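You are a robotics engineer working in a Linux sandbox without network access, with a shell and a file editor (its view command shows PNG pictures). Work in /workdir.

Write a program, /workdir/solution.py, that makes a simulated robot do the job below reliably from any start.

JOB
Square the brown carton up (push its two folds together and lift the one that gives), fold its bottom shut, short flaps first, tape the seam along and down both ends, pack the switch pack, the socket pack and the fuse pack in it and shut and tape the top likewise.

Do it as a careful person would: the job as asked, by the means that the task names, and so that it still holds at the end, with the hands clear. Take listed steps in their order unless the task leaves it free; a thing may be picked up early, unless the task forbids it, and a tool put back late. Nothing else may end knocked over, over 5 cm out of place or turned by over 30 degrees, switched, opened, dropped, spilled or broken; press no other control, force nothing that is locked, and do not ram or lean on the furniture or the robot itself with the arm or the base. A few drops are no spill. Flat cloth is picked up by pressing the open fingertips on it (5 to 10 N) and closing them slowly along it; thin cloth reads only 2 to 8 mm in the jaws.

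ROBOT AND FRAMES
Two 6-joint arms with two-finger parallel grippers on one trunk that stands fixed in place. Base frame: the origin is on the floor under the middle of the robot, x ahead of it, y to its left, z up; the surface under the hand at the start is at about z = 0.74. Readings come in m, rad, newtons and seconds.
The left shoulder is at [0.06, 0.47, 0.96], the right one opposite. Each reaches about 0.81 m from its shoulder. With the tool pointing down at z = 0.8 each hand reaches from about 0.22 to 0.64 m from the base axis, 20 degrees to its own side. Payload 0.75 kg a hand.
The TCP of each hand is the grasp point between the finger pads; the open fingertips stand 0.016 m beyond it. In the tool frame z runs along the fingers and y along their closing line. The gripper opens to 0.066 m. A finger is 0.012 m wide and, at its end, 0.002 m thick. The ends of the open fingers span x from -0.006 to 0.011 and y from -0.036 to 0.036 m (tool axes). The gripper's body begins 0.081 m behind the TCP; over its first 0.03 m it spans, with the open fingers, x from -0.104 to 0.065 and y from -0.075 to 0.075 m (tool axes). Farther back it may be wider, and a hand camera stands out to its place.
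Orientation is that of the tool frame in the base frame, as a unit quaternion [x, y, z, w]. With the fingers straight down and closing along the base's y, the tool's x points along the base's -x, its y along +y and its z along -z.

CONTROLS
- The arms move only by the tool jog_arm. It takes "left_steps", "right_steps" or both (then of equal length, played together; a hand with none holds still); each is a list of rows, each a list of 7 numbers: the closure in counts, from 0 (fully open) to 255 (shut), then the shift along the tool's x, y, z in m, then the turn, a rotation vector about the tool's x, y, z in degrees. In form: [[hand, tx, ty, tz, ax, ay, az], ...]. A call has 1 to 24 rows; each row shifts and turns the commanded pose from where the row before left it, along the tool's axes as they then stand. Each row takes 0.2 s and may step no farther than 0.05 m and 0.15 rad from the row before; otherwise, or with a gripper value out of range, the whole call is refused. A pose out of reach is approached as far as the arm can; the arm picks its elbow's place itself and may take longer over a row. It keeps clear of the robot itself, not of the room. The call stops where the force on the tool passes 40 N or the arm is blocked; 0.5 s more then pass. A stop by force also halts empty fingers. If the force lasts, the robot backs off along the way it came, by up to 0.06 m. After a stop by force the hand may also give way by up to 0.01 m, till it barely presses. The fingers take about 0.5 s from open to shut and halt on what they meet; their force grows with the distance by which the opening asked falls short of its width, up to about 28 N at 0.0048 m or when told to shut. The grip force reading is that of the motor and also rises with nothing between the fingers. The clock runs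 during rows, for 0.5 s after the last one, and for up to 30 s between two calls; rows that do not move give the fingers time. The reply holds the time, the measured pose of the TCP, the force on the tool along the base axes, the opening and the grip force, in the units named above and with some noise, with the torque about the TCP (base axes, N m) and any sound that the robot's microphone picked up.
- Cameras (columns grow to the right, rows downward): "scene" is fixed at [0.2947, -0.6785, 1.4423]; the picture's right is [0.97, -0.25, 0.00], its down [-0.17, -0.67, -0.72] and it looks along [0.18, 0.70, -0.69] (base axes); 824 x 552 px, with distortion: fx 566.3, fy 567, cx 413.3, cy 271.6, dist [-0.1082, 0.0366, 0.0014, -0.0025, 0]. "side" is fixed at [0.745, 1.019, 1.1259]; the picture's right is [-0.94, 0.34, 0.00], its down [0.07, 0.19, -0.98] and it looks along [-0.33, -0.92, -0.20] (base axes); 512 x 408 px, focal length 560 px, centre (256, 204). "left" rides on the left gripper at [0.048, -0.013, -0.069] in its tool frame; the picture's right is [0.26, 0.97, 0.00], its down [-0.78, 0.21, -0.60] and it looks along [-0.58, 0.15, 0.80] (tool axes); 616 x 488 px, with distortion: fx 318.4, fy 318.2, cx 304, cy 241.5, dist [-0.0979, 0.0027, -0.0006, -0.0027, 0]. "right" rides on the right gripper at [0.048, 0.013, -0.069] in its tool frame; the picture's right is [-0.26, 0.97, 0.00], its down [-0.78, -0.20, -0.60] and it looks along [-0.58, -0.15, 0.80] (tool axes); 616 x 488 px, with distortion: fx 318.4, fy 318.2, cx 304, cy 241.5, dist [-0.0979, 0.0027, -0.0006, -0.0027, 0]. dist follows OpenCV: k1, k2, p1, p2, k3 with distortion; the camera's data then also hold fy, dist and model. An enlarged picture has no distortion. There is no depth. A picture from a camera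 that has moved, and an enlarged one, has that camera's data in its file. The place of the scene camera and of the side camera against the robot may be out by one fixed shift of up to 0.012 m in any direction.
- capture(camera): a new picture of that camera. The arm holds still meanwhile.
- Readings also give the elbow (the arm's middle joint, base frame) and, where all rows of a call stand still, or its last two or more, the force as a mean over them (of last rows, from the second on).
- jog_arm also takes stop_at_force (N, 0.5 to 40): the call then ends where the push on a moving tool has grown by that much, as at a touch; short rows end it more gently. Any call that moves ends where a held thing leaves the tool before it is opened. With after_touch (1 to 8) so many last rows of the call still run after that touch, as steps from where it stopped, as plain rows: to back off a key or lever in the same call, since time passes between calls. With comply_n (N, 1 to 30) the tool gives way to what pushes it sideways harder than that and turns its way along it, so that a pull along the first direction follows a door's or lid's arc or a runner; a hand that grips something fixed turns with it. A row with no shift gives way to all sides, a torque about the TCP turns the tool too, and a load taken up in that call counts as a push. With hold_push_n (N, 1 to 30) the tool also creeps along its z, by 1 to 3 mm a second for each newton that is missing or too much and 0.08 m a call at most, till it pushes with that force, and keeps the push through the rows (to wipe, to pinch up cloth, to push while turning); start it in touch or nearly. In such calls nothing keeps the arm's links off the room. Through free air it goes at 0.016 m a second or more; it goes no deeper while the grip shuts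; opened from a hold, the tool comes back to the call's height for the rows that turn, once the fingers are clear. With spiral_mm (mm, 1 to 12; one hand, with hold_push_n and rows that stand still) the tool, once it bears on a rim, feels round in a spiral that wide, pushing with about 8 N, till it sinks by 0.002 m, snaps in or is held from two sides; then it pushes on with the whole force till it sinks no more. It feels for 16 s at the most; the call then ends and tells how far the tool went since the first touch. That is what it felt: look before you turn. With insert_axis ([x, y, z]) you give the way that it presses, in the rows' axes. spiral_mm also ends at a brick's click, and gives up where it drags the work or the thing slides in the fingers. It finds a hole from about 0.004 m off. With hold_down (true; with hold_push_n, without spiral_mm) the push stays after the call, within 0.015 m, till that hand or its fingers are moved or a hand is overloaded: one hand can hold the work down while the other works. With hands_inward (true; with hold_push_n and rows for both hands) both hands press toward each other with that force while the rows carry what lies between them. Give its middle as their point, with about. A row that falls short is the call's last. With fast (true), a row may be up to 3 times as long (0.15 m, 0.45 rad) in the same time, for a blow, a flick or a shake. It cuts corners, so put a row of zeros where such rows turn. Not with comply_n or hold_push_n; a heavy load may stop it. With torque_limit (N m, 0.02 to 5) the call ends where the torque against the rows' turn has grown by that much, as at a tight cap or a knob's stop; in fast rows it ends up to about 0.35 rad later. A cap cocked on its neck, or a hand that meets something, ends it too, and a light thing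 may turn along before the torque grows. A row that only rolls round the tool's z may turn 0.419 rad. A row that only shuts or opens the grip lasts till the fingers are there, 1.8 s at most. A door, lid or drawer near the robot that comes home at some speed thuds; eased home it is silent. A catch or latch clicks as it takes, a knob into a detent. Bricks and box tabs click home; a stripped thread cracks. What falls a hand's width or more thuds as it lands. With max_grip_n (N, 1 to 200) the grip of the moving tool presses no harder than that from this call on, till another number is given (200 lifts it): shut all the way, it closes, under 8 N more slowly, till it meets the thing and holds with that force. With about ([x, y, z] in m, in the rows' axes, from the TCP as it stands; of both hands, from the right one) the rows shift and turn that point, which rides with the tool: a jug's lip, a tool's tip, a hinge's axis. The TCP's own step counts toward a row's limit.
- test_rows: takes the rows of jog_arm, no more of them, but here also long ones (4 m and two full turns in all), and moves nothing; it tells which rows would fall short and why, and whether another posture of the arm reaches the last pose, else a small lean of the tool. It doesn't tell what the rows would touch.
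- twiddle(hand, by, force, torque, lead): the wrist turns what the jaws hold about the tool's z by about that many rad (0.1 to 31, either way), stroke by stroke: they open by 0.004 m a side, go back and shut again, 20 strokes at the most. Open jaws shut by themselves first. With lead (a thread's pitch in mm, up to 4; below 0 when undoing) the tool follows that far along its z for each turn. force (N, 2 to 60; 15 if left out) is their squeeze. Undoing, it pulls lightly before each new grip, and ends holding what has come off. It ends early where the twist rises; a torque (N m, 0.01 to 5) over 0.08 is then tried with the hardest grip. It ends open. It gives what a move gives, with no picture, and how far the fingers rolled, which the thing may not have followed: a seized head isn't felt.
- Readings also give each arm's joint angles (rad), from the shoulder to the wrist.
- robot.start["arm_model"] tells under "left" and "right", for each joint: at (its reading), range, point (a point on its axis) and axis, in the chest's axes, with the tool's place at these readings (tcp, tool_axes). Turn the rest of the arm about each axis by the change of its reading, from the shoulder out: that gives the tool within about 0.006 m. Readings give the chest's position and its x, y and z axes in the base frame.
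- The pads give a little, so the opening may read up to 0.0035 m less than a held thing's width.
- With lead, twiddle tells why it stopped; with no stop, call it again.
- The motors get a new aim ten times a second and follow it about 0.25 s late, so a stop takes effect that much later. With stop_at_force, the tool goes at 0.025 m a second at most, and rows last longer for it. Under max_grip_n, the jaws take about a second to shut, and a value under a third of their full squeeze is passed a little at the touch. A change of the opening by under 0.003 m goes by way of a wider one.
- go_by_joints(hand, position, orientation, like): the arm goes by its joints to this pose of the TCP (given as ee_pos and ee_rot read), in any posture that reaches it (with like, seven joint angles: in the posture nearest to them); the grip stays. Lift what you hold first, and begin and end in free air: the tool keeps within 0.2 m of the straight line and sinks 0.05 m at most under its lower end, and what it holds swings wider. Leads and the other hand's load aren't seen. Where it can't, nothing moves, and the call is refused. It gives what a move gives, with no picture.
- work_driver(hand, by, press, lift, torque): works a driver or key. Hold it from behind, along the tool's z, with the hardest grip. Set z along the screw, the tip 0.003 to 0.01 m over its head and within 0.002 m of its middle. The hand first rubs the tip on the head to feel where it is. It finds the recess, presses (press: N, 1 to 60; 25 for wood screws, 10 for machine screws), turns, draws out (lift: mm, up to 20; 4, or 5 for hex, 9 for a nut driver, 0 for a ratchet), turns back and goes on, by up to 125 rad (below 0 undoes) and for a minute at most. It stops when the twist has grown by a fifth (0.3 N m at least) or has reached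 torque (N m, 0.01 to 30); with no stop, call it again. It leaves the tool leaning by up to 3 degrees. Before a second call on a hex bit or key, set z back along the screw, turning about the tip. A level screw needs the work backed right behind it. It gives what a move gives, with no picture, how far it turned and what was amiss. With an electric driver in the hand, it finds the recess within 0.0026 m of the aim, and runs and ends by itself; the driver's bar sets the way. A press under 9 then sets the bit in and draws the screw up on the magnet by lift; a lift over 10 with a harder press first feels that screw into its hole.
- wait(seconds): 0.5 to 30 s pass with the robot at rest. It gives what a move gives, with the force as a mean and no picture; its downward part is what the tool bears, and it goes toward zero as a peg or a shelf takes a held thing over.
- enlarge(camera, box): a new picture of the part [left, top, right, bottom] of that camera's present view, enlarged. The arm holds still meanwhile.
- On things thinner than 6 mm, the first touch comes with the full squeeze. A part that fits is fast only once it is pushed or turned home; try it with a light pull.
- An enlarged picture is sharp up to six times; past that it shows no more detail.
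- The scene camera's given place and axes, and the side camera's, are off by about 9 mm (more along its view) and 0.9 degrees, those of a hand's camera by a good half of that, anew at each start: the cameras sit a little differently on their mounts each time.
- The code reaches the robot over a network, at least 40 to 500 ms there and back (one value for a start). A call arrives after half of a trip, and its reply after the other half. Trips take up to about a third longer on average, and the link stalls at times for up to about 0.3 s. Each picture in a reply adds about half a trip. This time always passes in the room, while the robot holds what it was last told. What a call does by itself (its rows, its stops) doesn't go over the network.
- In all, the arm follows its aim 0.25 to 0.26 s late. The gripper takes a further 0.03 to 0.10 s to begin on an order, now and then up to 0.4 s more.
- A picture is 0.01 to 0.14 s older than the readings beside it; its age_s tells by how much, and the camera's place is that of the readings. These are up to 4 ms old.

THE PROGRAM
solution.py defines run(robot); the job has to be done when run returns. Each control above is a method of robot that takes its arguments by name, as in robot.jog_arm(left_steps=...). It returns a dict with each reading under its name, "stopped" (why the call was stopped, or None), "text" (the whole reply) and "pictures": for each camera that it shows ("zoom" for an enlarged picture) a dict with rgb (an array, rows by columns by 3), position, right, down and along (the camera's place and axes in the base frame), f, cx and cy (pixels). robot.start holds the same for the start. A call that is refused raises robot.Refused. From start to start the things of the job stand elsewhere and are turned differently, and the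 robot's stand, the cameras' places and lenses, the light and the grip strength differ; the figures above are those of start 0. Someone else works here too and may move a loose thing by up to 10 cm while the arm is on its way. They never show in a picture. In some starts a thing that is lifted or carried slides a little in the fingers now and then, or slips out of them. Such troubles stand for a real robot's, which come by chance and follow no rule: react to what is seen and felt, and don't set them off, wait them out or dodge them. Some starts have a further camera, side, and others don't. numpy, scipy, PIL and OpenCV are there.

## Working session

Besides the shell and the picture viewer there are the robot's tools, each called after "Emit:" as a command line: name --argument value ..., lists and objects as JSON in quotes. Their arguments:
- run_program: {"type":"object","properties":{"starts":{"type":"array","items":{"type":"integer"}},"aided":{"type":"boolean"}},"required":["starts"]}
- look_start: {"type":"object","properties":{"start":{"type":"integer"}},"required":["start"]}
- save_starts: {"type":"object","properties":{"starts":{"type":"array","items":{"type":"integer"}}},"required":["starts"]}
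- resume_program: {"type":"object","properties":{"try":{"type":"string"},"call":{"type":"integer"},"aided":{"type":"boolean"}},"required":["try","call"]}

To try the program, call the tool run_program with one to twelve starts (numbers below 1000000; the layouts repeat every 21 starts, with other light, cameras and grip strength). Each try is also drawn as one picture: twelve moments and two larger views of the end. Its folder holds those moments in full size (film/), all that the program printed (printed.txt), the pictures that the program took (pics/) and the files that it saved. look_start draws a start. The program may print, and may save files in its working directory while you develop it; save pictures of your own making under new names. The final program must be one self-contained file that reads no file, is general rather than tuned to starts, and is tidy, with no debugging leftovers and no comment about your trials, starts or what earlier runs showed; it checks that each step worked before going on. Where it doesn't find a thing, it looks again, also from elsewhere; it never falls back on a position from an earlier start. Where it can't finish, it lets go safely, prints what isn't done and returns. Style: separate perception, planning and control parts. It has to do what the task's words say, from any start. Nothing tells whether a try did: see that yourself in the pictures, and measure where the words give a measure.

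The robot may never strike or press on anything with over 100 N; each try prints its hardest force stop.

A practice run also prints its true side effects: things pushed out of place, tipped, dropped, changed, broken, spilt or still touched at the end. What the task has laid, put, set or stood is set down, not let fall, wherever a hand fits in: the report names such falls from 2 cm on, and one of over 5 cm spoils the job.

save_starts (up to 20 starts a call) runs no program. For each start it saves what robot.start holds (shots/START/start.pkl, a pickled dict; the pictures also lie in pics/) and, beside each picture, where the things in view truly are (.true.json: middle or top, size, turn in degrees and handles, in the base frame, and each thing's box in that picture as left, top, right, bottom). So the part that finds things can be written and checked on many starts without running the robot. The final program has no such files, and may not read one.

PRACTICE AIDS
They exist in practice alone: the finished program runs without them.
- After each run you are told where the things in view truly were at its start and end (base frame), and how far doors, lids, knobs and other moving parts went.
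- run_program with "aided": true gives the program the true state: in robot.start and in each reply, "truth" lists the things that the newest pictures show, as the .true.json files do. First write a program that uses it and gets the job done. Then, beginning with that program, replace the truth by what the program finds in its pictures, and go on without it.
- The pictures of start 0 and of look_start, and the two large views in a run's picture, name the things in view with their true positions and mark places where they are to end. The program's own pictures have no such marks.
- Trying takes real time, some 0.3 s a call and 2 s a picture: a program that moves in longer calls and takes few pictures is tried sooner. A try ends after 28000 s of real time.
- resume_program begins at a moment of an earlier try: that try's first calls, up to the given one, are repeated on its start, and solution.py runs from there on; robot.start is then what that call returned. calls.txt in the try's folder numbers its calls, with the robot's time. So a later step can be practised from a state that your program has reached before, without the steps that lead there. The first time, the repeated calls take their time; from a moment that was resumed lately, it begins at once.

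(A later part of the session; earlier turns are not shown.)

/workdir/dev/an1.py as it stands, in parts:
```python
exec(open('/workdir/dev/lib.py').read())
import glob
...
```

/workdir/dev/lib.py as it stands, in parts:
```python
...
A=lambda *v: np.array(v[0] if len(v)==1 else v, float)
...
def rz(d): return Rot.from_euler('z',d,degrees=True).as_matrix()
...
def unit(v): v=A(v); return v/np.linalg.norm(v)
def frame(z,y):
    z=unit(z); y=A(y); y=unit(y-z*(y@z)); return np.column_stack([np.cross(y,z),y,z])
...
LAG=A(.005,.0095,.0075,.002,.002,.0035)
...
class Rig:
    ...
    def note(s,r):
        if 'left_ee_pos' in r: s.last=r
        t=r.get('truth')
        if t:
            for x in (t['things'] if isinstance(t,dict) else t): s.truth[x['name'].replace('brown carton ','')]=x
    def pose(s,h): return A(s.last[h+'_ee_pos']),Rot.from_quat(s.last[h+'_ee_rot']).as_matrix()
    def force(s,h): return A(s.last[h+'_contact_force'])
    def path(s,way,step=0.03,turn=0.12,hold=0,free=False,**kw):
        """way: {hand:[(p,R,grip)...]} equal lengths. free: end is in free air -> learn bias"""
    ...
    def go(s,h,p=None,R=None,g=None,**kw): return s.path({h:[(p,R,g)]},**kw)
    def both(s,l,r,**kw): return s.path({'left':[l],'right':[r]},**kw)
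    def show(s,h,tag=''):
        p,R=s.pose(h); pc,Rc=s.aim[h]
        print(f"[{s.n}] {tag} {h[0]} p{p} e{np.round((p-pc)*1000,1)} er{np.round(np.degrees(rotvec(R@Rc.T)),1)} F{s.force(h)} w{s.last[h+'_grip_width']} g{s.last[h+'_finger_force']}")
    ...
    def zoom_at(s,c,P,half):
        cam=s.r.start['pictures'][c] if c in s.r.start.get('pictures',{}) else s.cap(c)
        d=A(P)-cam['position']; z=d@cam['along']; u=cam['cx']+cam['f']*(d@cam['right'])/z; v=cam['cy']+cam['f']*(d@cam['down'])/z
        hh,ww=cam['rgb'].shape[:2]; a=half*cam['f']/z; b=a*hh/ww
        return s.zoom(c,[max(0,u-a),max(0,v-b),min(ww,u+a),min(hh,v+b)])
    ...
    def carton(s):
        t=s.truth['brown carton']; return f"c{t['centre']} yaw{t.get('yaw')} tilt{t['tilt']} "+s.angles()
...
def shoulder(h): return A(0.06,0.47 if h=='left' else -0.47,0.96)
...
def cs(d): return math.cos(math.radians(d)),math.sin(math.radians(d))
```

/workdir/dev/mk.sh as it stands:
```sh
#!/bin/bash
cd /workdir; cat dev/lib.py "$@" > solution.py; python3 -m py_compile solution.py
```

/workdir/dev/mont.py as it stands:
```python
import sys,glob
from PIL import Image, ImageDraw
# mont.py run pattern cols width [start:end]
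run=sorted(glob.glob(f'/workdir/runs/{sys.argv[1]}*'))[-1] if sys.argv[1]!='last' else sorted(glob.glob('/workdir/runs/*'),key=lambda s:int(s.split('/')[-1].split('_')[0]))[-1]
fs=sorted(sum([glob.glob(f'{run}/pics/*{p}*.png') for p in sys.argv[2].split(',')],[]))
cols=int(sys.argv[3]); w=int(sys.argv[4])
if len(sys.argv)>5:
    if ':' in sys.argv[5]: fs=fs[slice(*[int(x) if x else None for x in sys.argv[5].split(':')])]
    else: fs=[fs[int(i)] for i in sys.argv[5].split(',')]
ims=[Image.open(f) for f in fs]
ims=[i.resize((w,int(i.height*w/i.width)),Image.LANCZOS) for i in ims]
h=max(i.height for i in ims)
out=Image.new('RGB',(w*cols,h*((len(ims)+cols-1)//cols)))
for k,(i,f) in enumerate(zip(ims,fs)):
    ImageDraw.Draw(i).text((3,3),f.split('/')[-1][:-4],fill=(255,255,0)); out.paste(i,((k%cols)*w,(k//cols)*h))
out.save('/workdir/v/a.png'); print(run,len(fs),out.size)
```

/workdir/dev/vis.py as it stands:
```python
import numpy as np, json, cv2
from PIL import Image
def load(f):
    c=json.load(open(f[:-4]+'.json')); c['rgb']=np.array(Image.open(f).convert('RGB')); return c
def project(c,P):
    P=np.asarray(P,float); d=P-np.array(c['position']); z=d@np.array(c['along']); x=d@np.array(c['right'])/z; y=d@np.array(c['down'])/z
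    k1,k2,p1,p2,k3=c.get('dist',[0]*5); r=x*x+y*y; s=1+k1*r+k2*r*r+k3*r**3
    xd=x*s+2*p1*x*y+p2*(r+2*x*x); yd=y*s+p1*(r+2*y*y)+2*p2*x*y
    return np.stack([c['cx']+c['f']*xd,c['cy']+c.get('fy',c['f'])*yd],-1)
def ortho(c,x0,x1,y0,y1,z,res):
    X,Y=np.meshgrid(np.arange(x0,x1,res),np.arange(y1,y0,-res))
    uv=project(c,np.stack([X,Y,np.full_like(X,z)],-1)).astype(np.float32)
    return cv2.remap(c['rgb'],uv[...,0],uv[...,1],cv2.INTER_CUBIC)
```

```bash
cd /workdir; head -20 runs/015*/printed.txt; python dev/mont.py last zoom 4 400 0:8
```

```text
[2]  l p[0.357  0.0472 0.7733] e[-0.9  0.3 -1.5] er[-0.2  0.4 -0.2] F[-2.5  0.4  3.3] w0.0001 g26.4
[2]  r p[ 0.3768 -0.3732  0.7728] e[-3.2  1.3 -2. ] er[0.1 0.7 0.1] F[-1.2  1.   3.2] w0.0 g26.0
y 22 22 0 0.002 [(2.0, 0, 25, 17), [0.5, 3.2], (2.0, 0, 29, 16), (2.0, 1, 38, 21)]
[14]  l p[0.3797 0.044  0.7777] e[1.5 0.7 3.4] er[-0.4 -0.3  0.2] F[ 0.  -0.7  3.9] w0.0001 g25.4
[14]  r p[ 0.3931 -0.3778  0.7763] e[0.2 0.6 1. ] er[-0.1 -0.  -0.2] F[1.5 0.  3.5] w0.0 g25.5
  STOP stopped in row 2 (left hand): the force on the tool passed its limit at 40 N (the readings are from after the stop); the commanded pose is now the measured one
y 27 17 0 0.002 [(2.0, 0, 28, 16), [1.0, 1.6], (2.0, 0, 32, 18), (2.0, 1, 2, 1)]
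[26]  l p[0.3959 0.0353 0.7742] e[-2.1  1.2 -1.3] er[0.5 0.4 0.2] F[-2.2  3.3  2.6] w0.0001 g25.6
[26]  r p[ 0.3966 -0.3875  0.775 ] e[-1.4 -0.2  0.7] er[-0.   0.1  0.1] F[1.5 1.4 3. ] w0.0 g26.3
y 15 27 0 0.002 [(2.0, 0, 24, 13), [1.3, 1.8], (2.0, 1, 28, 15), (2.0, 1, 33, 19), (2.0, 2, 36, 23)]
[39]  l p[0.4298 0.0348 0.7795] e[ 2.  -0.   5.6] er[-0.6 -0.4 -0. ] F[-2.6  1.1  3.7] w0.0001 g25.7
[39]  r p[ 0.4146 -0.3909  0.7765] e[ 1.7 -0.   2.6] er[ 0.3 -0.2 -0.2] F[-0.1  1.   3.7] w0.0 g25.7
y 30 30 0.002 0.007 [(2.0, 0, 20, 11), [0.6, 5.4], (3.1, 0, 25, 15), (4.6, 0, 30, 20), (6.7, 0, 34, 21)]
[52]  l p[0.4605 0.027  0.7794] e[ 0.3 -2.6  7.1] er[-0.2  0.  -0.3] F[-6.9  5.7  3.4] w0.0001 g26.4
[52]  r p[ 0.4223 -0.3991  0.7736] e[-0.4  0.3  1.3] er[ 0.2 -0.1 -0.2] F[-6.3  1.7  4. ] w0.0 g26.1
y 40 40 0.0015 0.006 [(2.0, 0, 12, 5), [1.6, 5.4], (2.0, 0, 12, 8), (2.0, 0, 13, 9), (2.0, 0, 13, 6), (2.0, 0, 13, 5), (2.0, 0, 15, 5), (2.0, 0, 13, 5)]
[68]  l p[ 0.4345 -0.0275  0.7746] e[-1.2 -1.  -0.5] er[0.  0.4 0.1] F[-0.1 -0.3  2.8] w0.0273 g0.0
[68]  r p[ 0.4211 -0.4487  0.7792] e[ 0.1 -1.3  4.1] er[ 0.2  0.  -0.6] F[-0.7  0.4 10.7] w0.0267 g0.1
  UNREACH left [ 0.4353 -0.0385  0.7628] (array([0.8882, 1.2113, 0.5328, 0.1576, 1.2293, 2.3837]), np.False_)
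  STOP stopped in row 4 (left hand): the force on the tool passed its limit at 40 N (the readings are from after the stop); the commanded pose is now the measured one
/workdir/runs/015_start19 8 (1600, 636)
```

View /workdir/v/a.png

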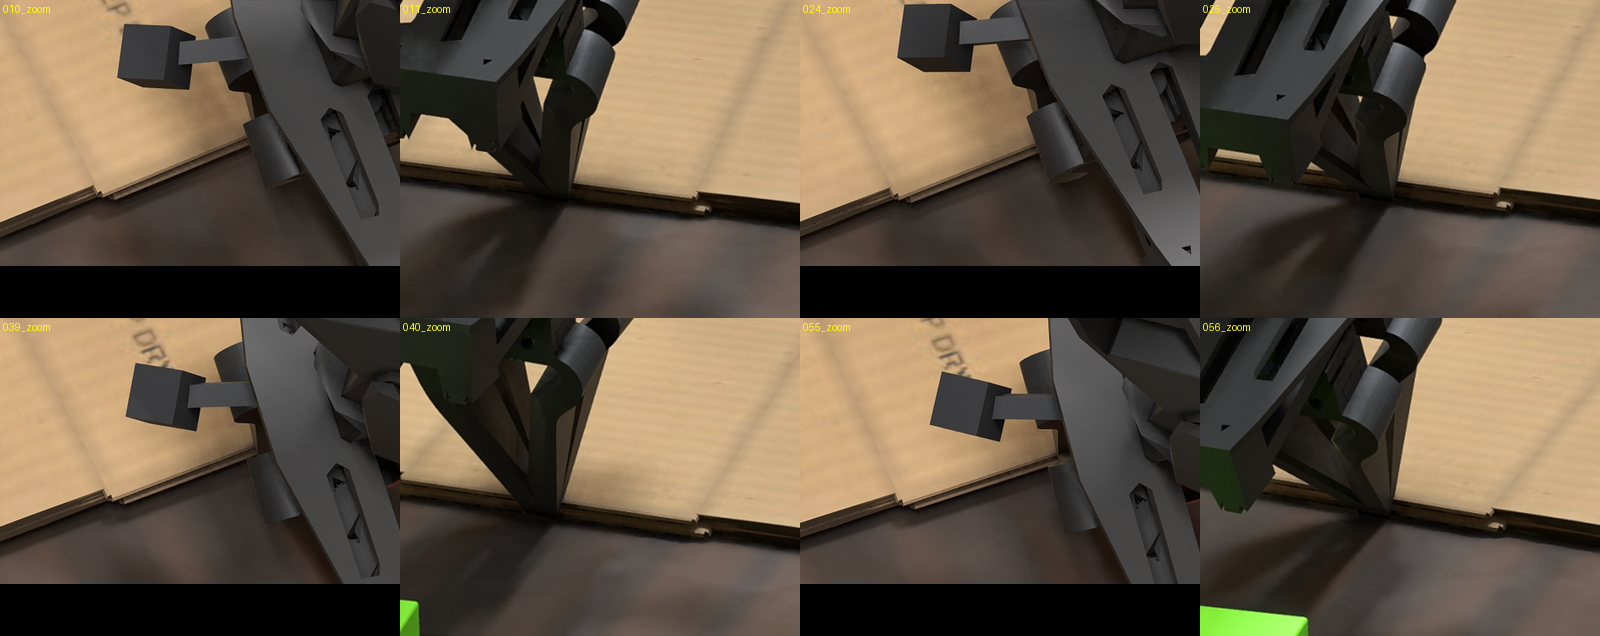

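```bash
cd /workdir
cat > dev/e6.py <<'E'
def run(robot):
    g=Rig(robot)
    def tool(inward,tilt,sgn):
        co,si=cs(tilt); return frame(-Z*co+inward*si,sgn*inward)
    def tip(P,R): return P-R@A(0.002,0,0.016)
    W=lambda: g.truth['right wall']['now']
    tl=tr=30; hl=0.002; hr=0.007
    t=g.truth['brown carton']; c=A(t['centre']); c[2]=0.74; u=rz(t['yaw'])@A(1,0,0)
    Lf=c-0.11*u; Rf=c+0.26*u; gr=255; K=c+0.11*u
    RL=tool(u,tl,-1); RR=tool(-u,tr,1)
    g.both((tip(Lf-0.02*u+0.04*Z,RL),RL,gr),(tip(Rf+0.02*u+0.04*Z,RR),RR,gr),free=True)
    g.both((tip(Lf-0.02*u+0.02*Z,RL),RL,gr),(tip(Rf+0.02*u+0.02*Z,RR),RR,gr),free=True); g.show('left'); g.show('right')
    g.both((tip(Lf-0.02*u-0.008*Z,RL),RL),(tip(Rf+0.02*u-0.008*Z,RR),RR),step=0.006)
    dl,dr=[(g.pose(h)[0]-g.aim[h][0])*Z-0.008*Z for h in H]
    z0={h:g.pose(h)[0][2] for h in H}
    dl=dl+hl*Z; dr=dr+hr*Z
    for k,(a,th,tl) in enumerate(((-.012,2,30),(0.004,2,30),(0.012,2,30),(0.02,4,30),(0.026,6,30),(0.028,9,30),(0.028,13,30),(.024,18,30),(.02,25,33),(.015,35,37),(.012,50,42),(.01,70,47),(.01,90,50),(.01,105,55),(.01,90,55),(.01,75,55),(.01,60,55),(.0,45,55),(-.02,30,55))):
        co,si=cs(th); P=K+0.15*co*u+(0.15*si-0.0052)*Z; d=unit(Lf-P); RL=tool(u,tl,-1)
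        g.both((tip(Lf+a*u+dl,RL),RL),(tip(P+a*d+dr,RR),RR),step=0.006)
        print(th,g.carton(),g.force('left'),g.force('right'),[np.round((g.pose(h)[0]-g.aim[h][0])*1000) for h in H])
        if th in (25,70,105): g.zoom_at('side',c+0.05*Z,0.25)
        if g.last['stopped']: break
    g.both((tip(Lf-0.04*u+.02*Z,RL),RL),(tip(Rf+0.03*u+0.12*Z,RR),RR)); print(g.carton())
    robot.wait(seconds=10);g.zoom_at('side',c+0.05*Z,0.25); print(g.carton())
E
dev/mk.sh dev/e6.py
```

```text
(no output)
```

Emit:
run_program --starts '[19]' --aided true

```text
start 19: the program ran to its end; ended at 55 s after 28 calls; force stops 0; side effects: none; picture: runs/016_start19/film.png
truly, at the start (base frame, m): brown carton middle [0.363, -0.089, 0.742], turned -87.0 degrees; switch pack middle [0.452, 0.159, 0.757], turned -175.0 degrees; brown carton inside top [0.318, -0.091, 0.818], turned -87.0 degrees; socket pack middle [0.61, 0.132, 0.759], turned 118.0 degrees; fuse pack middle [0.63, -0.096, 0.757], turned 72.0 degrees; brown carton back wall middle [0.371, -0.238, 0.751], turned to 178.0 degrees (shut 90.0, open 0.0); brown carton right wall middle [0.373, -0.274, 0.744], turned to 2.0 degrees (shut 90.0, open 0.0); brown carton back bottom flap middle [0.282, -0.243, 0.751], turned to 0.0 degrees (shut 90.0, open 0.0); brown carton back top flap middle [0.46, -0.234, 0.751], turned to 0.0 degrees (shut 90.0, open 0.0); brown carton right bottom flap middle [0.288, -0.278, 0.744], turned to -0.0 degrees (shut 90.0, open 0.0); brown carton right top flap middle [0.458, -0.269, 0.744], turned to -0.0 degrees (shut 90.0, open 0.0); brown carton left wall middle [0.361, -0.054, 0.748], turned to 2.0 degrees (shut 90.0, open 0.0); brown carton front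 bottom flap middle [0.274, -0.094, 0.742], turned to 0.0 degrees (shut 90.0, open 0.0); brown carton front top flap middle [0.452, -0.084, 0.742], turned to 0.0 degrees (shut 90.0, open 0.0); brown carton left bottom flap middle [0.276, -0.058, 0.748], turned to 0.0 degrees (shut 90.0, open 0.0); brown carton left top flap middle [0.446, -0.049, 0.748], turned to 0.0 degrees (shut 90.0, open 0.0)
truly, at the end (base frame, m): brown carton middle [0.369, -0.096, 0.742], turned -88.0 degrees; switch pack middle [0.452, 0.159, 0.757], turned -175.0 degrees; brown carton inside top [0.325, -0.097, 0.818], turned -88.0 degrees; socket pack middle [0.61, 0.132, 0.759], turned 118.0 degrees; fuse pack middle [0.63, -0.096, 0.757], turned 72.0 degrees; brown carton left wall middle [0.368, -0.043, 0.793], turned to 39.3 degrees (shut 90.0, open 0.0); brown carton left bottom flap middle [0.283, -0.045, 0.793], turned to 0.0 degrees (shut 90.0, open 0.0); brown carton right wall middle [0.374, -0.265, 0.79], turned to 39.3 degrees (shut 90.0, open 0.0); brown carton left top flap middle [0.452, -0.04, 0.793], turned to 0.0 degrees (shut 90.0, open 0.0); brown carton front bottom flap middle [0.28, -0.098, 0.742], turned to 0.0 degrees (shut 90.0, open 0.0); brown carton right bottom flap middle [0.29, -0.267, 0.79], turned to -0.0 degrees (shut 90.0, open 0.0); brown carton back wall middle [0.373, -0.212, 0.841], turned to 140.7 degrees (shut 90.0, open 0.0); brown carton back top flap middle [0.462, -0.209, 0.841], turned to 0.0 degrees (shut 90.0, open 0.0); brown carton front top flap middle [0.458, -0.093, 0.743], turned to 1.3 degrees (shut 90.0, open 0.0); brown carton back bottom flap middle [0.284, -0.214, 0.841], turned to 0.0 degrees (shut 90.0, open 0.0); red tape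 gun middle [0.581, -0.407, 0.769], turned 1.0 degrees
truly, parts that move: brown carton back wall turns from 90 (shut) to 0 (open) degrees: 178 at the start, 59 to 178 on the way, 140.7 at the end; brown carton right wall turns from 90 (shut) to 0 (open) degrees: 2 at the start, 2 to 121 on the way, 39.3 at the end; brown carton back bottom flap turns from 90 (shut) to 0 (open) degrees: 0 at the start, 0 to 0 on the way, 0 at the end; brown carton back top flap turns from 90 (shut) to 0 (open) degrees: 0 at the start, 0 to 0 on the way, 0 at the end; brown carton right bottom flap turns from 90 (shut) to 0 (open) degrees: -0 at the start, -0 to -0 on the way, -0 at the end; brown carton right top flap turns from 90 (shut) to 0 (open) degrees: -0 at the start, -0 to -0 on the way, -0 at the end; brown carton left wall turns from 90 (shut) to 0 (open) degrees: 2 at the start, 2 to 121 on the way, 39.3 at the end; brown carton front bottom flap turns from 90 (shut) to 0 (open) degrees: 0 at the start, 0 to 0.1 on the way, 0 at the end
.364, -0.092, 0.742] yaw-87.0 tilt0 rw=2 [-6.1 11.6  5.8] [ 5.9 -4.9 -0.7] [array([ 4.,  4., -1.]), array([ 5., -8., -0.])]
2 c[0.369, -0.093, 0.742] yaw-88.0 tilt0 rw=2 [-7.7 18.5 10. ] [  2.7 -12.3   0.5] [array([10., 10., -1.]), array([  8., -17.,  -1.])]
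4 c[0.375, -0.094, 0.742] yaw-88.0 tilt0 rw=3 [-9.3 24.  14.5] [  6.3 -16.5  -5.4] [array([15., 17., -1.]), array([ 13., -27.,  -1.])]
6 c[0.379, -0.096, 0.742] yaw-88.0 tilt0 rw=5 [-11.3  26.8  16.3] [  4.5 -20.9  -4.9] [array([20., 21., -1.]), array([ 16., -34.,  -1.])]
9 c[0.381, -0.097, 0.742] yaw-88.0 tilt0 rw=7 [-9.6 27.4 15.2] [  5.  -20.3  -5.4] [array([21., 22., -1.]), array([ 17., -38.,  -1.])]
13 c[0.381, -0.097, 0.742] yaw-88.0 tilt0 rw=11 [-8.9 27.2 15. ] [  5.7 -21.1  -3.4] [array([21., 22., -1.]), array([ 18., -38.,  -0.])]
18 c[0.381, -0.097, 0.742] yaw-89.0 tilt0 rw=16 [5.3 5.5 3.7] [  3.7 -16.8  -2.8] [array([22., 18., -1.]), array([ 16., -34.,   0.])]
25 c[0.38, -0.095, 0.742] yaw-88.0 tilt0 rw=24 [5.8 4.1 3.4] [  0.5 -15.6  -1.4] [array([22., 17., -1.]), array([ 17., -28.,   2.])]
35 c[0.376, -0.094, 0.742] yaw-88.0 tilt0 rw=34 [4.1 3.3 1.3] [ -0.2 -12.1   0.5] [array([20., 14., -1.]), array([ 15., -22.,   3.])]
50 c[0.371, -0.095, 0.742] yaw-87.0 tilt0 rw=50 [0.5 7.2 6.7] [ 0.3 -9.1  2.3] [array([16., 12., -1.]), array([ 15., -18.,   6.])]
70 c[0.37, -0.096, 0.742] yaw-87.0 tilt0 rw=73 [3.7 2.8 4.3] [ 1.  -5.3  1.5] [array([17., 11., -1.]), array([ 13., -10.,   8.])]
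90 c[0.367, -0.097, 0.743] yaw-87.0 tilt1 rw=95 [2.8 2.8 4.4] [-2.2 -4.6  7.2] [array([15., 10., -2.]), array([11., -6.,  8.])]
105 c[0.366, -0.121, 0.751] yaw-88.0 tilt5 rw=121 [-0.7 10.  15.2] [-4.4 -9.9  2.9] [array([17., 11.,  4.]), array([  9., -13.,   0.])]
90 c[0.365, -0.118, 0.742] yaw-88.0 tilt0 rw=104 [-3.2  9.  14.5] [6.3 5.3 1. ] [array([17., 10.,  5.]), array([ 4., -2.,  4.])]
75 c[0.365, -0.118, 0.742] yaw-88.0 tilt0 rw=91 [-3.4  9.3 13.7] [-0.2  2.4  9. ] [array([17.,  9.,  5.]), array([ 3.,  2., 12.])]
60 c[0.366, -0.118, 0.744] yaw-88.0 tilt2 ftf=3 rw=77 [-2.5  8.1 13. ] [-8.  -7.  34.5] [array([17.,  9.,  4.]), array([ 8.,  1., 22.])]
45 c[0.371, -0.099, 0.742] yaw-88.0 tilt0 ftf=1 rw=46 [ 5.1 -4.8  0.8] [ 2.9 -2.7  6.8] [array([ 7., -2.,  7.]), array([ 9., -8.,  3.])]
30 c[0.369, -0.096, 0.742] yaw-88.0 tilt0 ftf=1 rw=39 [ 3.8 -7.6 -0.6] [1.7 1.3 2.9] [array([-1., -8.,  6.]), array([ 2., -2.,  0.])]
c[0.369, -0.096, 0.742] yaw-88.0 tilt0 ftf=1 rw=39
c[0.369, -0.096, 0.742] yaw-88.0 tilt0 ftf=1 rw=39
```

View /workdir/runs/016_start19/film.png

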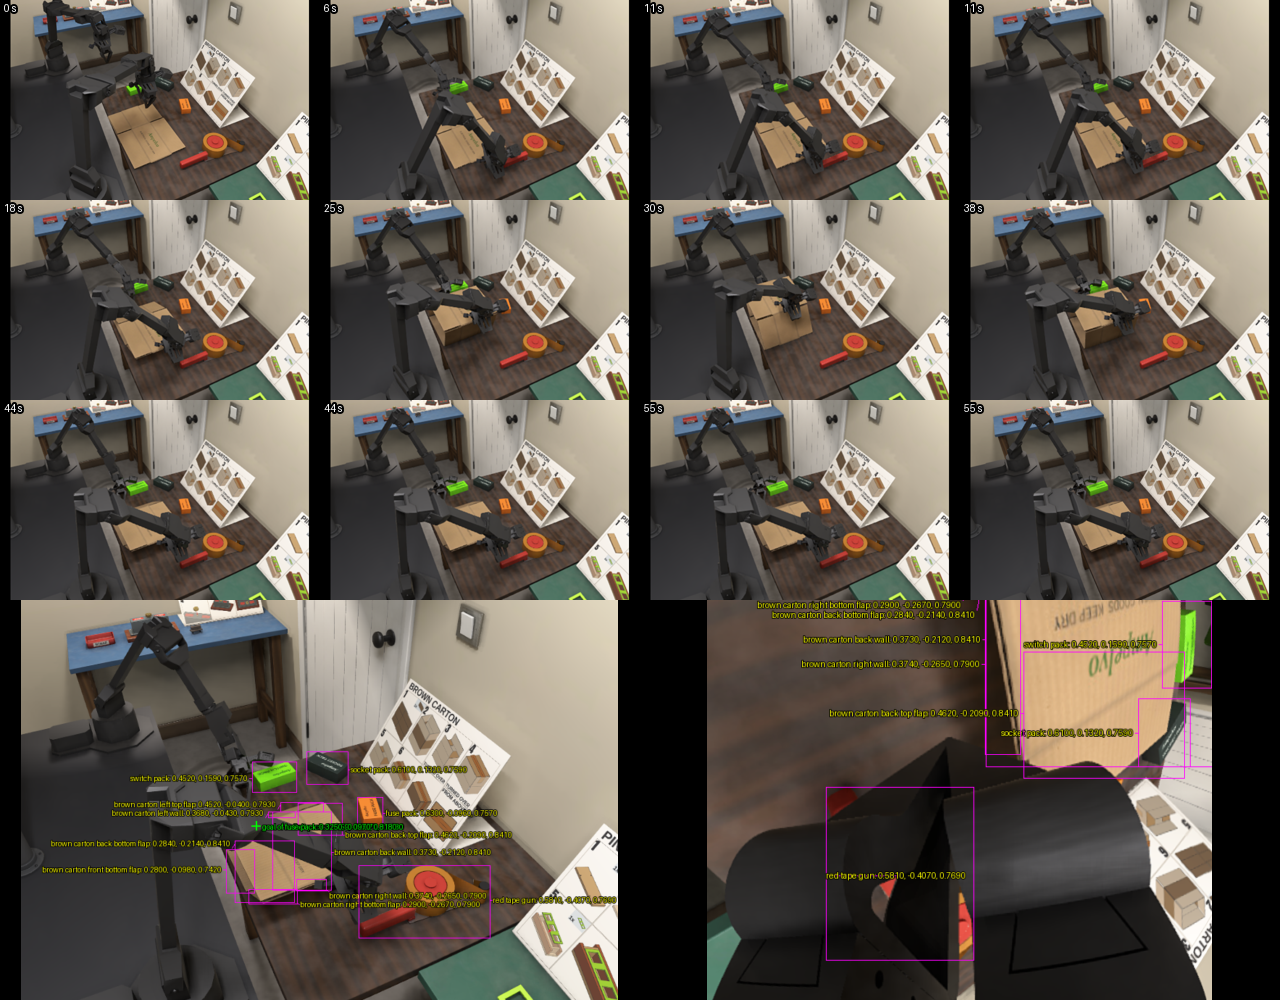

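```bash
cd /workdir; cat runs/016*/calls.txt | sed -n 14,22p; cat > dev/e7.py <<'E'
def run(robot):
    g=Rig(robot); print(g.carton())
    t=g.truth['brown carton']; c=A(t['centre']); c[2]=0.74; u=rz(t['yaw'])@A(1,0,0); v=np.cross(Z,u)
    pl,RL=g.pose('left'); pr,RR=g.pose('right')
    g.both((pl-0.02*u+0.005*Z,RL),(pr+0.02*u+0.01*Z,RR),step=.005); print(g.carton())
    g.both((pl-0.04*u+0.02*Z,RL),(pr+0.12*u+0.05*Z,RR),step=.01); print(g.carton())
    g.note(robot.wait(seconds=20)); print(g.carton())
    g.zoom_at('side',c+0.05*Z,0.25)
    # near flaps: push the back flap down with the right finger
    for k,t in g.truth.items():
        if 'flap' in k or 'wall' in k: print(k,t['centre'],t['pivot'],t['axis'],t['now'])
    f=g.truth['back top flap']; pv=A(f['pivot'])
    R=frame(-Z+0.45*unit(pv*A(1,1,0)-shoulder('right')*A(1,1,0)),v*-1)
    tip=lambda P:P-R@A(0.002,0,0.016)
    g.go('right',tip(pv+0.045*v+0.05*Z),R,free=True)
    for amax in (30,60,90,110):
        w=[(tip(pv+0.05*(cs(a)[0]*v-cs(a)[1]*Z)+0.003*(cs(a)[1]*v+cs(a)[0]*Z)),R) for a in range(-10,min(amax,70)+1,10)]
        g.path({'right':w},step=.01); print(amax,g.carton(),g.force('right'))
        g.path({'right':w[::-1]},step=.01); print('   ',g.carton())
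        if amax==90: break
    g.zoom_at('side',c+0.05*Z,0.25)
E
dev/mk.sh dev/e7.py
```

```text
14 20.0 s jog_arm
15 22.3 s jog_arm
16 24.9 s jog_arm
17 25.3 s enlarge
18 28.1 s jog_arm
19 30.3 s jog_arm
20 30.6 s enlarge
21 33.0 s jog_arm
22 35.3 s jog_arm
```

Emit:
resume_program --try "016_start19" --call 19 --aided true

```text
start 19: the program ran to its end; ended at 76 s after 14 calls; force stops 0; side effects: none; picture: runs/017_start19/film.png
truly, at the start (base frame, m): brown carton middle [0.363, -0.089, 0.742], turned -87.0 degrees; switch pack middle [0.452, 0.159, 0.757], turned -175.0 degrees; brown carton inside top [0.318, -0.091, 0.818], turned -87.0 degrees; socket pack middle [0.61, 0.132, 0.759], turned 118.0 degrees; fuse pack middle [0.63, -0.096, 0.757], turned 72.0 degrees; brown carton back wall middle [0.371, -0.238, 0.751], turned to 178.0 degrees (shut 90.0, open 0.0); brown carton right wall middle [0.373, -0.274, 0.744], turned to 2.0 degrees (shut 90.0, open 0.0); brown carton back bottom flap middle [0.282, -0.243, 0.751], turned to 0.0 degrees (shut 90.0, open 0.0); brown carton back top flap middle [0.46, -0.234, 0.751], turned to 0.0 degrees (shut 90.0, open 0.0); brown carton right bottom flap middle [0.288, -0.278, 0.744], turned to -0.0 degrees (shut 90.0, open 0.0); brown carton right top flap middle [0.458, -0.269, 0.744], turned to -0.0 degrees (shut 90.0, open 0.0); brown carton left wall middle [0.361, -0.054, 0.748], turned to 2.0 degrees (shut 90.0, open 0.0); brown carton front bottom flap middle [0.274, -0.094, 0.742], turned to 0.0 degrees (shut 90.0, open 0.0); brown carton front top flap middle [0.452, -0.084, 0.742], turned to 0.0 degrees (shut 90.0, open 0.0); brown carton left bottom flap middle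 [0.276, -0.058, 0.748], turned to 0.0 degrees (shut 90.0, open 0.0); brown carton left top flap middle [0.446, -0.049, 0.748], turned to 0.0 degrees (shut 90.0, open 0.0)
truly, at the end (base frame, m): brown carton middle [0.331, -0.077, 0.742], turned -80.0 degrees; switch pack middle [0.452, 0.159, 0.757], turned -175.0 degrees; brown carton inside top [0.287, -0.085, 0.818], turned -80.0 degrees; socket pack middle [0.61, 0.132, 0.759], turned 118.0 degrees; fuse pack middle [0.63, -0.096, 0.757], turned 72.0 degrees; brown carton back top flap middle [0.439, -0.183, 0.832], turned to 1.6 degrees (shut 90.0, open 0.0); brown carton left wall middle [0.323, -0.028, 0.789], turned to 35.5 degrees (shut 90.0, open 0.0); brown carton left top flap middle [0.406, -0.014, 0.789], turned to 0.0 degrees (shut 90.0, open 0.0); brown carton right top flap middle [0.443, -0.233, 0.786], turned to -0.0 degrees (shut 90.0, open 0.0); brown carton back wall middle [0.351, -0.198, 0.833], turned to 144.5 degrees (shut 90.0, open 0.0); brown carton left bottom flap middle [0.239, -0.042, 0.789], turned to 0.0 degrees (shut 90.0, open 0.0); brown carton front top flap middle [0.418, -0.063, 0.742], turned to 0.5 degrees (shut 90.0, open 0.0); brown carton right wall middle [0.36, -0.247, 0.786], turned to 35.5 degrees (shut 90.0, open 0.0); brown carton front bottom flap middle [0.243, -0.092, 0.742], turned to 0.0 degrees (shut 90.0, open 0.0); brown carton back bottom flap middle [0.264, -0.212, 0.833], turned to 0.0 degrees (shut 90.0, open 0.0); brown carton right bottom flap middle [0.276, -0.261, 0.786], turned to -0.0 degrees (shut 90.0, open 0.0)
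truly, parts that move: brown carton back wall turns from 90 (shut) to 0 (open) degrees: 178 at the start, 59.5 to 178 on the way, 144.5 at the end; brown carton right wall turns from 90 (shut) to 0 (open) degrees: 2 at the start, 2 to 120.5 on the way, 35.5 at the end; brown carton back bottom flap turns from 90 (shut) to 0 (open) degrees: 0 at the start, 0 to 0 on the way, 0 at the end; brown carton back top flap turns from 90 (shut) to 0 (open) degrees: 0 at the start, 0 to 2 on the way, 1.6 at the end; brown carton right bottom flap turns from 90 (shut) to 0 (open) degrees: -0 at the start, -0 to -0 on the way, -0 at the end; brown carton right top flap turns from 90 (shut) to 0 (open) degrees: -0 at the start, -0 to -0 on the way, -0 at the end; brown carton left wall turns from 90 (shut) to 0 (open) degrees: 2 at the start, 2 to 120.5 on the way, 35.5 at the end; brown carton front bottom flap turns from 90 (shut) to 0 (open) degrees: 0 at the start, 0 to 0.1 on the way, 0 at the end
c[0.365, -0.121, 0.751] yaw-88.0 tilt5 rw=120
c[0.359, -0.112, 0.742] yaw-86.0 tilt0 rw=108
c[0.358, -0.102, 0.742] yaw-86.0 tilt0 rw=59
c[0.358, -0.102, 0.742] yaw-86.0 tilt0 rw=59
left wall [0.353, -0.029, 0.809] [0.356, -0.069, 0.872] [-1.0, -0.07, 0.0] 58.9
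right wall [0.369, -0.252, 0.807] [0.366, -0.212, 0.743] [-1.0, -0.07, 0.0] 58.9
left bottom flap [0.269, -0.035, 0.809] [0.307, -0.032, 0.809] [0.04, -0.51, 0.86] 0.0
right top flap [0.454, -0.246, 0.807] [0.416, -0.248, 0.807] [0.04, -0.51, 0.86] -0.0
left top flap [0.438, -0.023, 0.809] [0.4, -0.026, 0.809] [-0.04, 0.51, -0.86] 0.0
back wall [0.364, -0.179, 0.874] [0.372, -0.289, 0.872] [-1.0, -0.07, 0.0] 121.1
right bottom flap [0.284, -0.258, 0.807] [0.322, -0.255, 0.807] [-0.04, 0.51, -0.86] -0.0
back top flap [0.452, -0.173, 0.874] [0.414, -0.175, 0.874] [-0.07, 1.0, 0.0] 0.0
back bottom flap [0.275, -0.185, 0.874] [0.313, -0.182, 0.874] [0.07, -1.0, 0.0] 0.0
front bottom flap [0.27, -0.108, 0.742] [0.308, -0.105, 0.742] [-0.07, 1.0, 0.0] 0.0
front top flap [0.447, -0.096, 0.742] [0.409, -0.098, 0.742] [0.07, -1.0, 0.0] 0.1
30 c[0.348, -0.088, 0.742] yaw-81.0 tilt0 btf=2 rw=44 [ 2.1 -0.8  4.5]
    c[0.347, -0.088, 0.742] yaw-81.0 tilt0 btf=2 rw=43
60 c[0.336, -0.08, 0.742] yaw-80.0 tilt0 btf=2 rw=34 [ 7.8  4.6 -2.8]
    c[0.336, -0.08, 0.742] yaw-80.0 tilt0 btf=2 rw=36
90 c[0.331, -0.077, 0.742] yaw-80.0 tilt0 btf=2 rw=31 [ 6.7  4.8 -2.5]
    c[0.331, -0.077, 0.742] yaw-80.0 tilt0 btf=2 rw=36
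```

```bash
cd /workdir
cat > dev/e7.py <<'E'
def run(robot):
    g=Rig(robot); print(g.carton())
    t=g.truth['brown carton']; c=A(t['centre']); c[2]=0.74; u=rz(t['yaw'])@A(1,0,0); v=np.cross(Z,u)
    pl,RL=g.pose('left'); pr,RR=g.pose('right')
    g.both((pl,RL),(pr-0.01*Z-0.006*u,RR),step=.005); print(g.carton())
    g.both((pl-0.04*u,RL),(pr-0.02*Z-0.012*u,RR),step=.008); print(g.carton())
    g.path({'left':[(pl-0.08*u+0.01*Z,RL),(pl-0.12*u+0.15*Z,RL)]}); print(g.carton())
    for k in range(5):
        g.go('right',pr-(0.04+0.02*k)*Z-0.012*u,step=.005); print(g.carton(),g.force('right'))
    g.zoom_at('side',c+0.05*Z,0.25)
    for k in range(5):
        g.go('right',pr-(0.09-0.035*k)*Z-0.012*u,step=.005); print(g.carton(),g.force('right'))
    g.note(robot.wait(seconds=20)); print(g.carton())
    g.zoom_at('side',c+0.05*Z,0.25)
E
dev/mk.sh dev/e7.py
```

```text
(no output)
```

Emit:
resume_program --try "016_start19" --call 19 --aided true

```text
start 19: the program ran to its end; ended at 81 s after 18 calls; force stops 4, the hardest at 40 N; side effects: none; picture: runs/018_start19/film.png
truly, at the start (base frame, m): brown carton middle [0.363, -0.089, 0.742], turned -87.0 degrees; switch pack middle [0.452, 0.159, 0.757], turned -175.0 degrees; brown carton inside top [0.318, -0.091, 0.818], turned -87.0 degrees; socket pack middle [0.61, 0.132, 0.759], turned 118.0 degrees; fuse pack middle [0.63, -0.096, 0.757], turned 72.0 degrees; brown carton back wall middle [0.371, -0.238, 0.751], turned to 178.0 degrees (shut 90.0, open 0.0); brown carton right wall middle [0.373, -0.274, 0.744], turned to 2.0 degrees (shut 90.0, open 0.0); brown carton back bottom flap middle [0.282, -0.243, 0.751], turned to 0.0 degrees (shut 90.0, open 0.0);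 brown carton back top flap middle [0.46, -0.234, 0.751], turned to 0.0 degrees (shut 90.0, open 0.0); brown carton right bottom flap middle [0.288, -0.278, 0.744], turned to -0.0 degrees (shut 90.0, open 0.0); brown carton right top flap middle [0.458, -0.269, 0.744], turned to -0.0 degrees (shut 90.0, open 0.0); brown carton left wall middle [0.361, -0.054, 0.748], turned to 2.0 degrees (shut 90.0, open 0.0); brown carton front bottom flap middle [0.274, -0.094, 0.742], turned to 0.0 degrees (shut 90.0, open 0.0); brown carton front top flap middle [0.452, -0.084, 0.742], turned to 0.0 degrees (shut 90.0, open 0.0); brown carton left bottom flap middle [0.276, -0.058, 0.748], turned to 0.0 degrees (shut 90.0, open 0.0); brown carton left top flap middle [0.446, -0.049, 0.748], turned to 0.0 degrees (shut 90.0, open 0.0)
truly, at the end (base frame, m): brown carton middle [0.35, -0.117, 0.742], turned -85.0 degrees; switch pack middle [0.452, 0.159, 0.757], turned -175.0 degrees; socket pack middle [0.61, 0.132, 0.759], turned 118.0 degrees; fuse pack middle [0.63, -0.096, 0.757], turned 72.0 degrees; brown carton back wall middle [0.349, -0.11, 0.895], turned to 87.5 degrees (shut 90.0, open 0.0); brown carton back top flap middle [0.438, -0.103, 0.895], turned to 0.0 degrees (shut 90.0, open 0.0); brown carton back bottom flap middle [0.261, -0.118, 0.895], turned to 0.0 degrees (shut 90.0, open 0.0); brown carton right wall middle [0.359, -0.225, 0.819], turned to 92.5 degrees (shut 90.0, open 0.0); brown carton right top flap middle [0.443, -0.219, 0.819], turned to -1.0 degrees (shut 90.0, open 0.0); brown carton left wall middle [0.34, -0.002, 0.819], turned to 92.5 degrees (shut 90.0, open 0.0); brown carton left top flap middle [0.425, 0.004, 0.819], turned to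 1.2 degrees (shut 90.0, open 0.0); brown carton right bottom flap middle [0.274, -0.232, 0.819], turned to 0.0 degrees (shut 90.0, open 0.0); brown carton left bottom flap middle [0.255, -0.009, 0.819], turned to -0.0 degrees (shut 90.0, open 0.0); brown carton front top flap middle [0.438, -0.11, 0.742], turned to 1.0 degrees (shut 90.0, open 0.0); brown carton front bottom flap middle [0.261, -0.125, 0.742], turned to 0.0 degrees (shut 90.0, open 0.0); red tape gun middle [0.581, -0.407, 0.769], turned 1.0 degrees
truly, parts that move: brown carton back wall turns from 90 (shut) to 0 (open) degrees: 178 at the start, 45 to 178 on the way, 87.5 at the end; brown carton right wall turns from 90 (shut) to 0 (open) degrees: 2 at the start, 2 to 135.1 on the way, 92.5 at the end; brown carton back bottom flap turns from 90 (shut) to 0 (open) degrees: 0 at the start, 0 to 0 on the way, 0 at the end; brown carton back top flap turns from 90 (shut) to 0 (open) degrees: 0 at the start, 0 to 0 on the way, 0 at the end; brown carton right bottom flap turns from 90 (shut) to 0 (open) degrees: -0 at the start, -0 to -0 on the way, 0 at the end; brown carton right top flap turns from 90 (shut) to 0 (open) degrees: -0 at the start, -1.1 to -0 on the way, -1 at the end; brown carton left wall turns from 90 (shut) to 0 (open) degrees: 2 at the start, 2 to 135.1 on the way, 92.5 at the end; brown carton front bottom flap turns from 90 (shut) to 0 (open) degrees: 0 at the start, 0 to 0 on the way, 0 at the end
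c[0.365, -0.121, 0.751] yaw-88.0 tilt5 rw=120
c[0.365, -0.137, 0.756] yaw-88.0 tilt8 rw=134
c[0.359, -0.129, 0.753] yaw-85.0 tilt6 rw=135
c[0.359, -0.129, 0.742] yaw-86.0 tilt0 rw=130
c[0.359, -0.135, 0.742] yaw-86.0 tilt0 rw=135 [ 0.4 -1.1 16.8]
c[0.359, -0.135, 0.742] yaw-86.0 tilt0 rw=135 [ -3.3 -11.4  35. ]
  STOP stopped in row 3 (right hand): the force on the tool passed its limit at 40 N (the readings are from after the stop); the commanded pose is now the measured one
c[0.36, -0.132, 0.742] yaw-87.0 tilt0 rw=135 [-1.7 -1.3  2.5]
  STOP stopped in row 10 (right hand): the force on the tool passed its limit at 40 N (the readings are from after the stop); the commanded pose is now the measured one
c[0.36, -0.132, 0.742] yaw-87.0 tilt0 ftf=1 rw=135 [-2.8 -2.5  1.9]
  STOP stopped in row 11 (right hand): the force on the tool passed its limit at 40 N (the readings are from after the stop); the commanded pose is now the measured one
c[0.361, -0.131, 0.745] yaw-87.0 tilt4 ftf=4 ltf=1 rtf=-1 rw=135 [-2.8 -2.7  1.8]
  STOP stopped in row 13 (right hand): the force on the tool passed its limit at 40 N (the readings are from after the stop); the commanded pose is now the measured one
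c[0.367, -0.131, 0.742] yaw-85.0 tilt0 ftf=1 ltf=1 rtf=-1 rw=135 [-3.6 -2.3  1.8]
c[0.363, -0.136, 0.742] yaw-86.0 tilt0 ftf=1 ltf=1 rtf=-1 rw=135 [ 9.2  8.1 15.9]
c[0.353, -0.134, 0.742] yaw-87.0 tilt0 ftf=1 ltf=1 rtf=-1 rw=128 [ 1.8  1.5 -5.7]
c[0.35, -0.117, 0.742] yaw-85.0 tilt0 ftf=1 ltf=1 rtf=-1 rw=101 [-1.   0.  -5.1]
c[0.35, -0.117, 0.742] yaw-85.0 tilt0 ftf=1 ltf=1 rtf=-1 rw=92 [-0.5 -0.6 -6.2]
c[0.35, -0.117, 0.742] yaw-85.0 tilt0 ftf=1 ltf=1 rtf=-1 rw=92
```

```bash
cd /workdir
ls runs; cat dev/e1.py; python dev/mont.py 003 right,zoom 3 600
```

```text
002_start6
003_start3
004_start3
005_start0
006_start14
007_start14
008_start14
009_start14
010_start14
011_start14
012_start14
013_start5
014_start19
014_start8
015_start19
016_start19
017_start19
018_start19
def run(robot):
    import os; print(os.getcwd(), os.listdir('.'))
    g=Rig(robot)
    for i in range(3):
        r=g.go('right',hold=1); g.show('right','still')
    print(r['text'], r.keys(), list(r['pictures']))
    g.both(([0.35,0.3,1.05],DOWN),([0.35,-0.3,1.0],DOWN)); g.show('right'); g.show('left')
    g.go('right',hold=2); g.show('right','still')
    G=g.truth['red tape gun']; print(G); c=A(G['centre']); c[2]=0
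    for d,R in (([0,0,0.95],ry(35)@DOWN),([0.06,0,0.88],ry(35)@DOWN),([0.06,0.12,0.88],rz(-90)@ry(0)@DOWN),([0.05,-0.1,0.86],rz(90)@DOWN),([-0.1,0,0.85],DOWN)):
        g.go('right',c+d,R); g.show('right'); g.cap('right'); print(g.truth['red tape gun'])
    g.zoom_at('scene',g.pose('right')[0]+[0,0,0.05],0.25)
    g.go('left',[0.45,0.3,0.95],DOWN); g.zoom_at('side',[0.45,0.3,1.05],0.2)
    g.go('left',[0.45,0.3,0.95],rz(-20)@DOWN,255); g.zoom_at('side',[0.45,0.3,1.05],0.2); g.show('left')
    g.go('left',[0.45,0.3,0.95],rz(70)@DOWN,255); g.zoom_at('side',[0.45,0.3,1.05],0.2); g.cap('left')
    g.go('left',[0.45,0.3,0.95],rz(70)@DOWN,0); g.zoom_at('side',[0.45,0.3,1.05],0.2)
/workdir/runs/003_start3 11 (1800, 1912)
```

```bash
cd /workdir; python dev/mont.py 003 right 3 560 1:7
```

```text
/workdir/runs/003_start3 5 (1680, 886)
```

View /workdir/v/a.png

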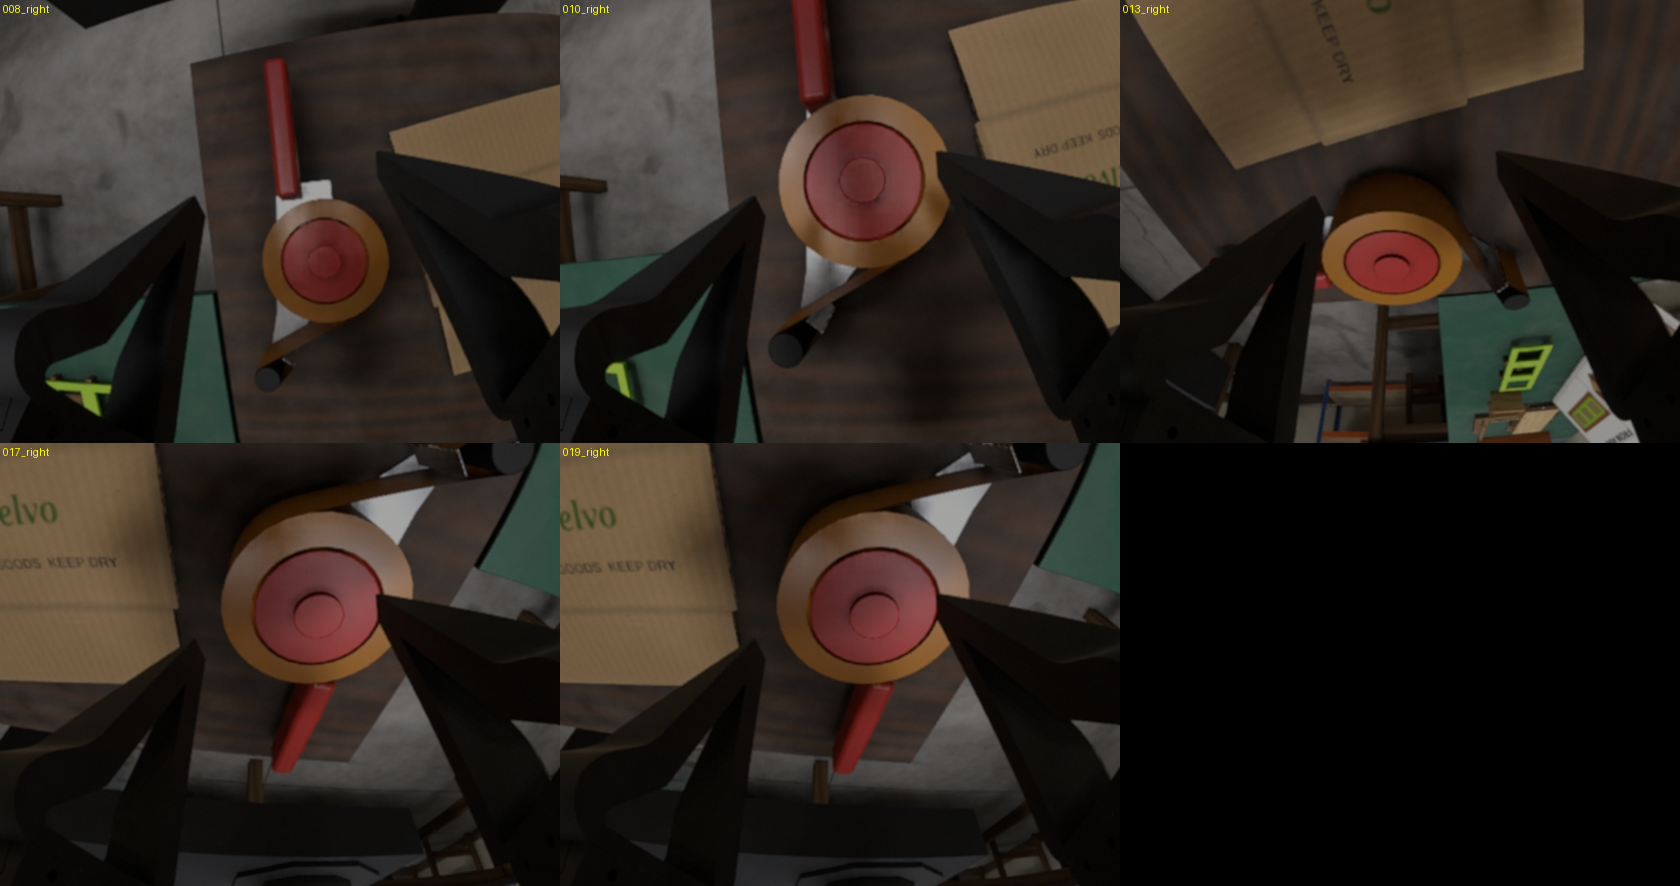

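```bash
cd /workdir; cat > dev/gunview.py <<'E'
import sys; sys.path.insert(0,'/workdir/dev')
from vis import *
import glob
fs=sorted(glob.glob('/workdir/runs/003*/pics/*right.png'))
out=[]
for f,z in ((fs[1],0.796),(fs[2],0.796),(fs[2],0.742)):
    c=load(f); print(f,c['position'])
    o=ortho(c,0.26,0.62,-0.47,-0.29,z,0.0003)
    o=np.clip(o.astype(float)*1.8,0,255).astype(np.uint8)
    for x in np.arange(0.26,0.62,0.02): cv2.line(o,(int((x-.26)/.0003),0),(int((x-.26)/.0003),12),(255,255,0)); cv2.putText(o,'%.2f'%x,(int((x-.26)/.0003),24),0,.35,(255,255,0))
    for y in np.arange(-0.46,-0.29,0.02): cv2.putText(o,'-%.2f'%-y,(0,int((-.29-y)/.0003)),0,.35,(255,255,0))
    out.append(o)
Image.fromarray(np.vstack(out[1:])).save('/workdir/v/a.png')
E
python dev/gunview.py; grep "tape gun" runs/003*/printed.txt | head -2;  ls runs/004*/pics runs/002*/pics | head -40
```

```text
/workdir/runs/003_start3/pics/008_right.png [0.426, -0.3629, 1.0319]
/workdir/runs/003_start3/pics/010_right.png [0.4905, -0.3567, 0.961]
/workdir/runs/003_start3/pics/010_right.png [0.4905, -0.3567, 0.961]
{'name': 'red tape gun', 'centre': [0.43, -0.377, 0.769], 'size': [0.307, 0.125, 0.058], 'yaw': -2.0, 'tilt': 0, 'foot_top_z': [0.74, 0.798], 'handles': [[0.336, -0.391, 0.769]]}
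{'name': 'red tape gun', 'centre': [0.43, -0.377, 0.769], 'size': [0.307, 0.125, 0.058], 'yaw': -2.0, 'tilt': 0, 'foot_top_z': [0.74, 0.798], 'handles': [[0.336, -0.391, 0.769]]}
runs/002_start6/pics:
000_left.json
000_left.png
000_right.json
000_right.png
000_scene.json
000_scene.png
000_side.json
000_side.png
001_zoom.json
001_zoom.png
002_zoom.json
002_zoom.png
003_zoom.json
003_zoom.png
004_zoom.json
004_zoom.png
005_zoom.json
005_zoom.png
006_zoom.json
006_zoom.png
007_right.json
007_right.png

runs/004_start3/pics:
000_left.json
000_left.png
000_right.json
000_right.png
000_scene.json
000_scene.png
000_side.json
000_side.png
009_left.json
009_left.png
010_right.json
010_right.png
011_zoom.json
011_zoom.png
013_zoom.json
```

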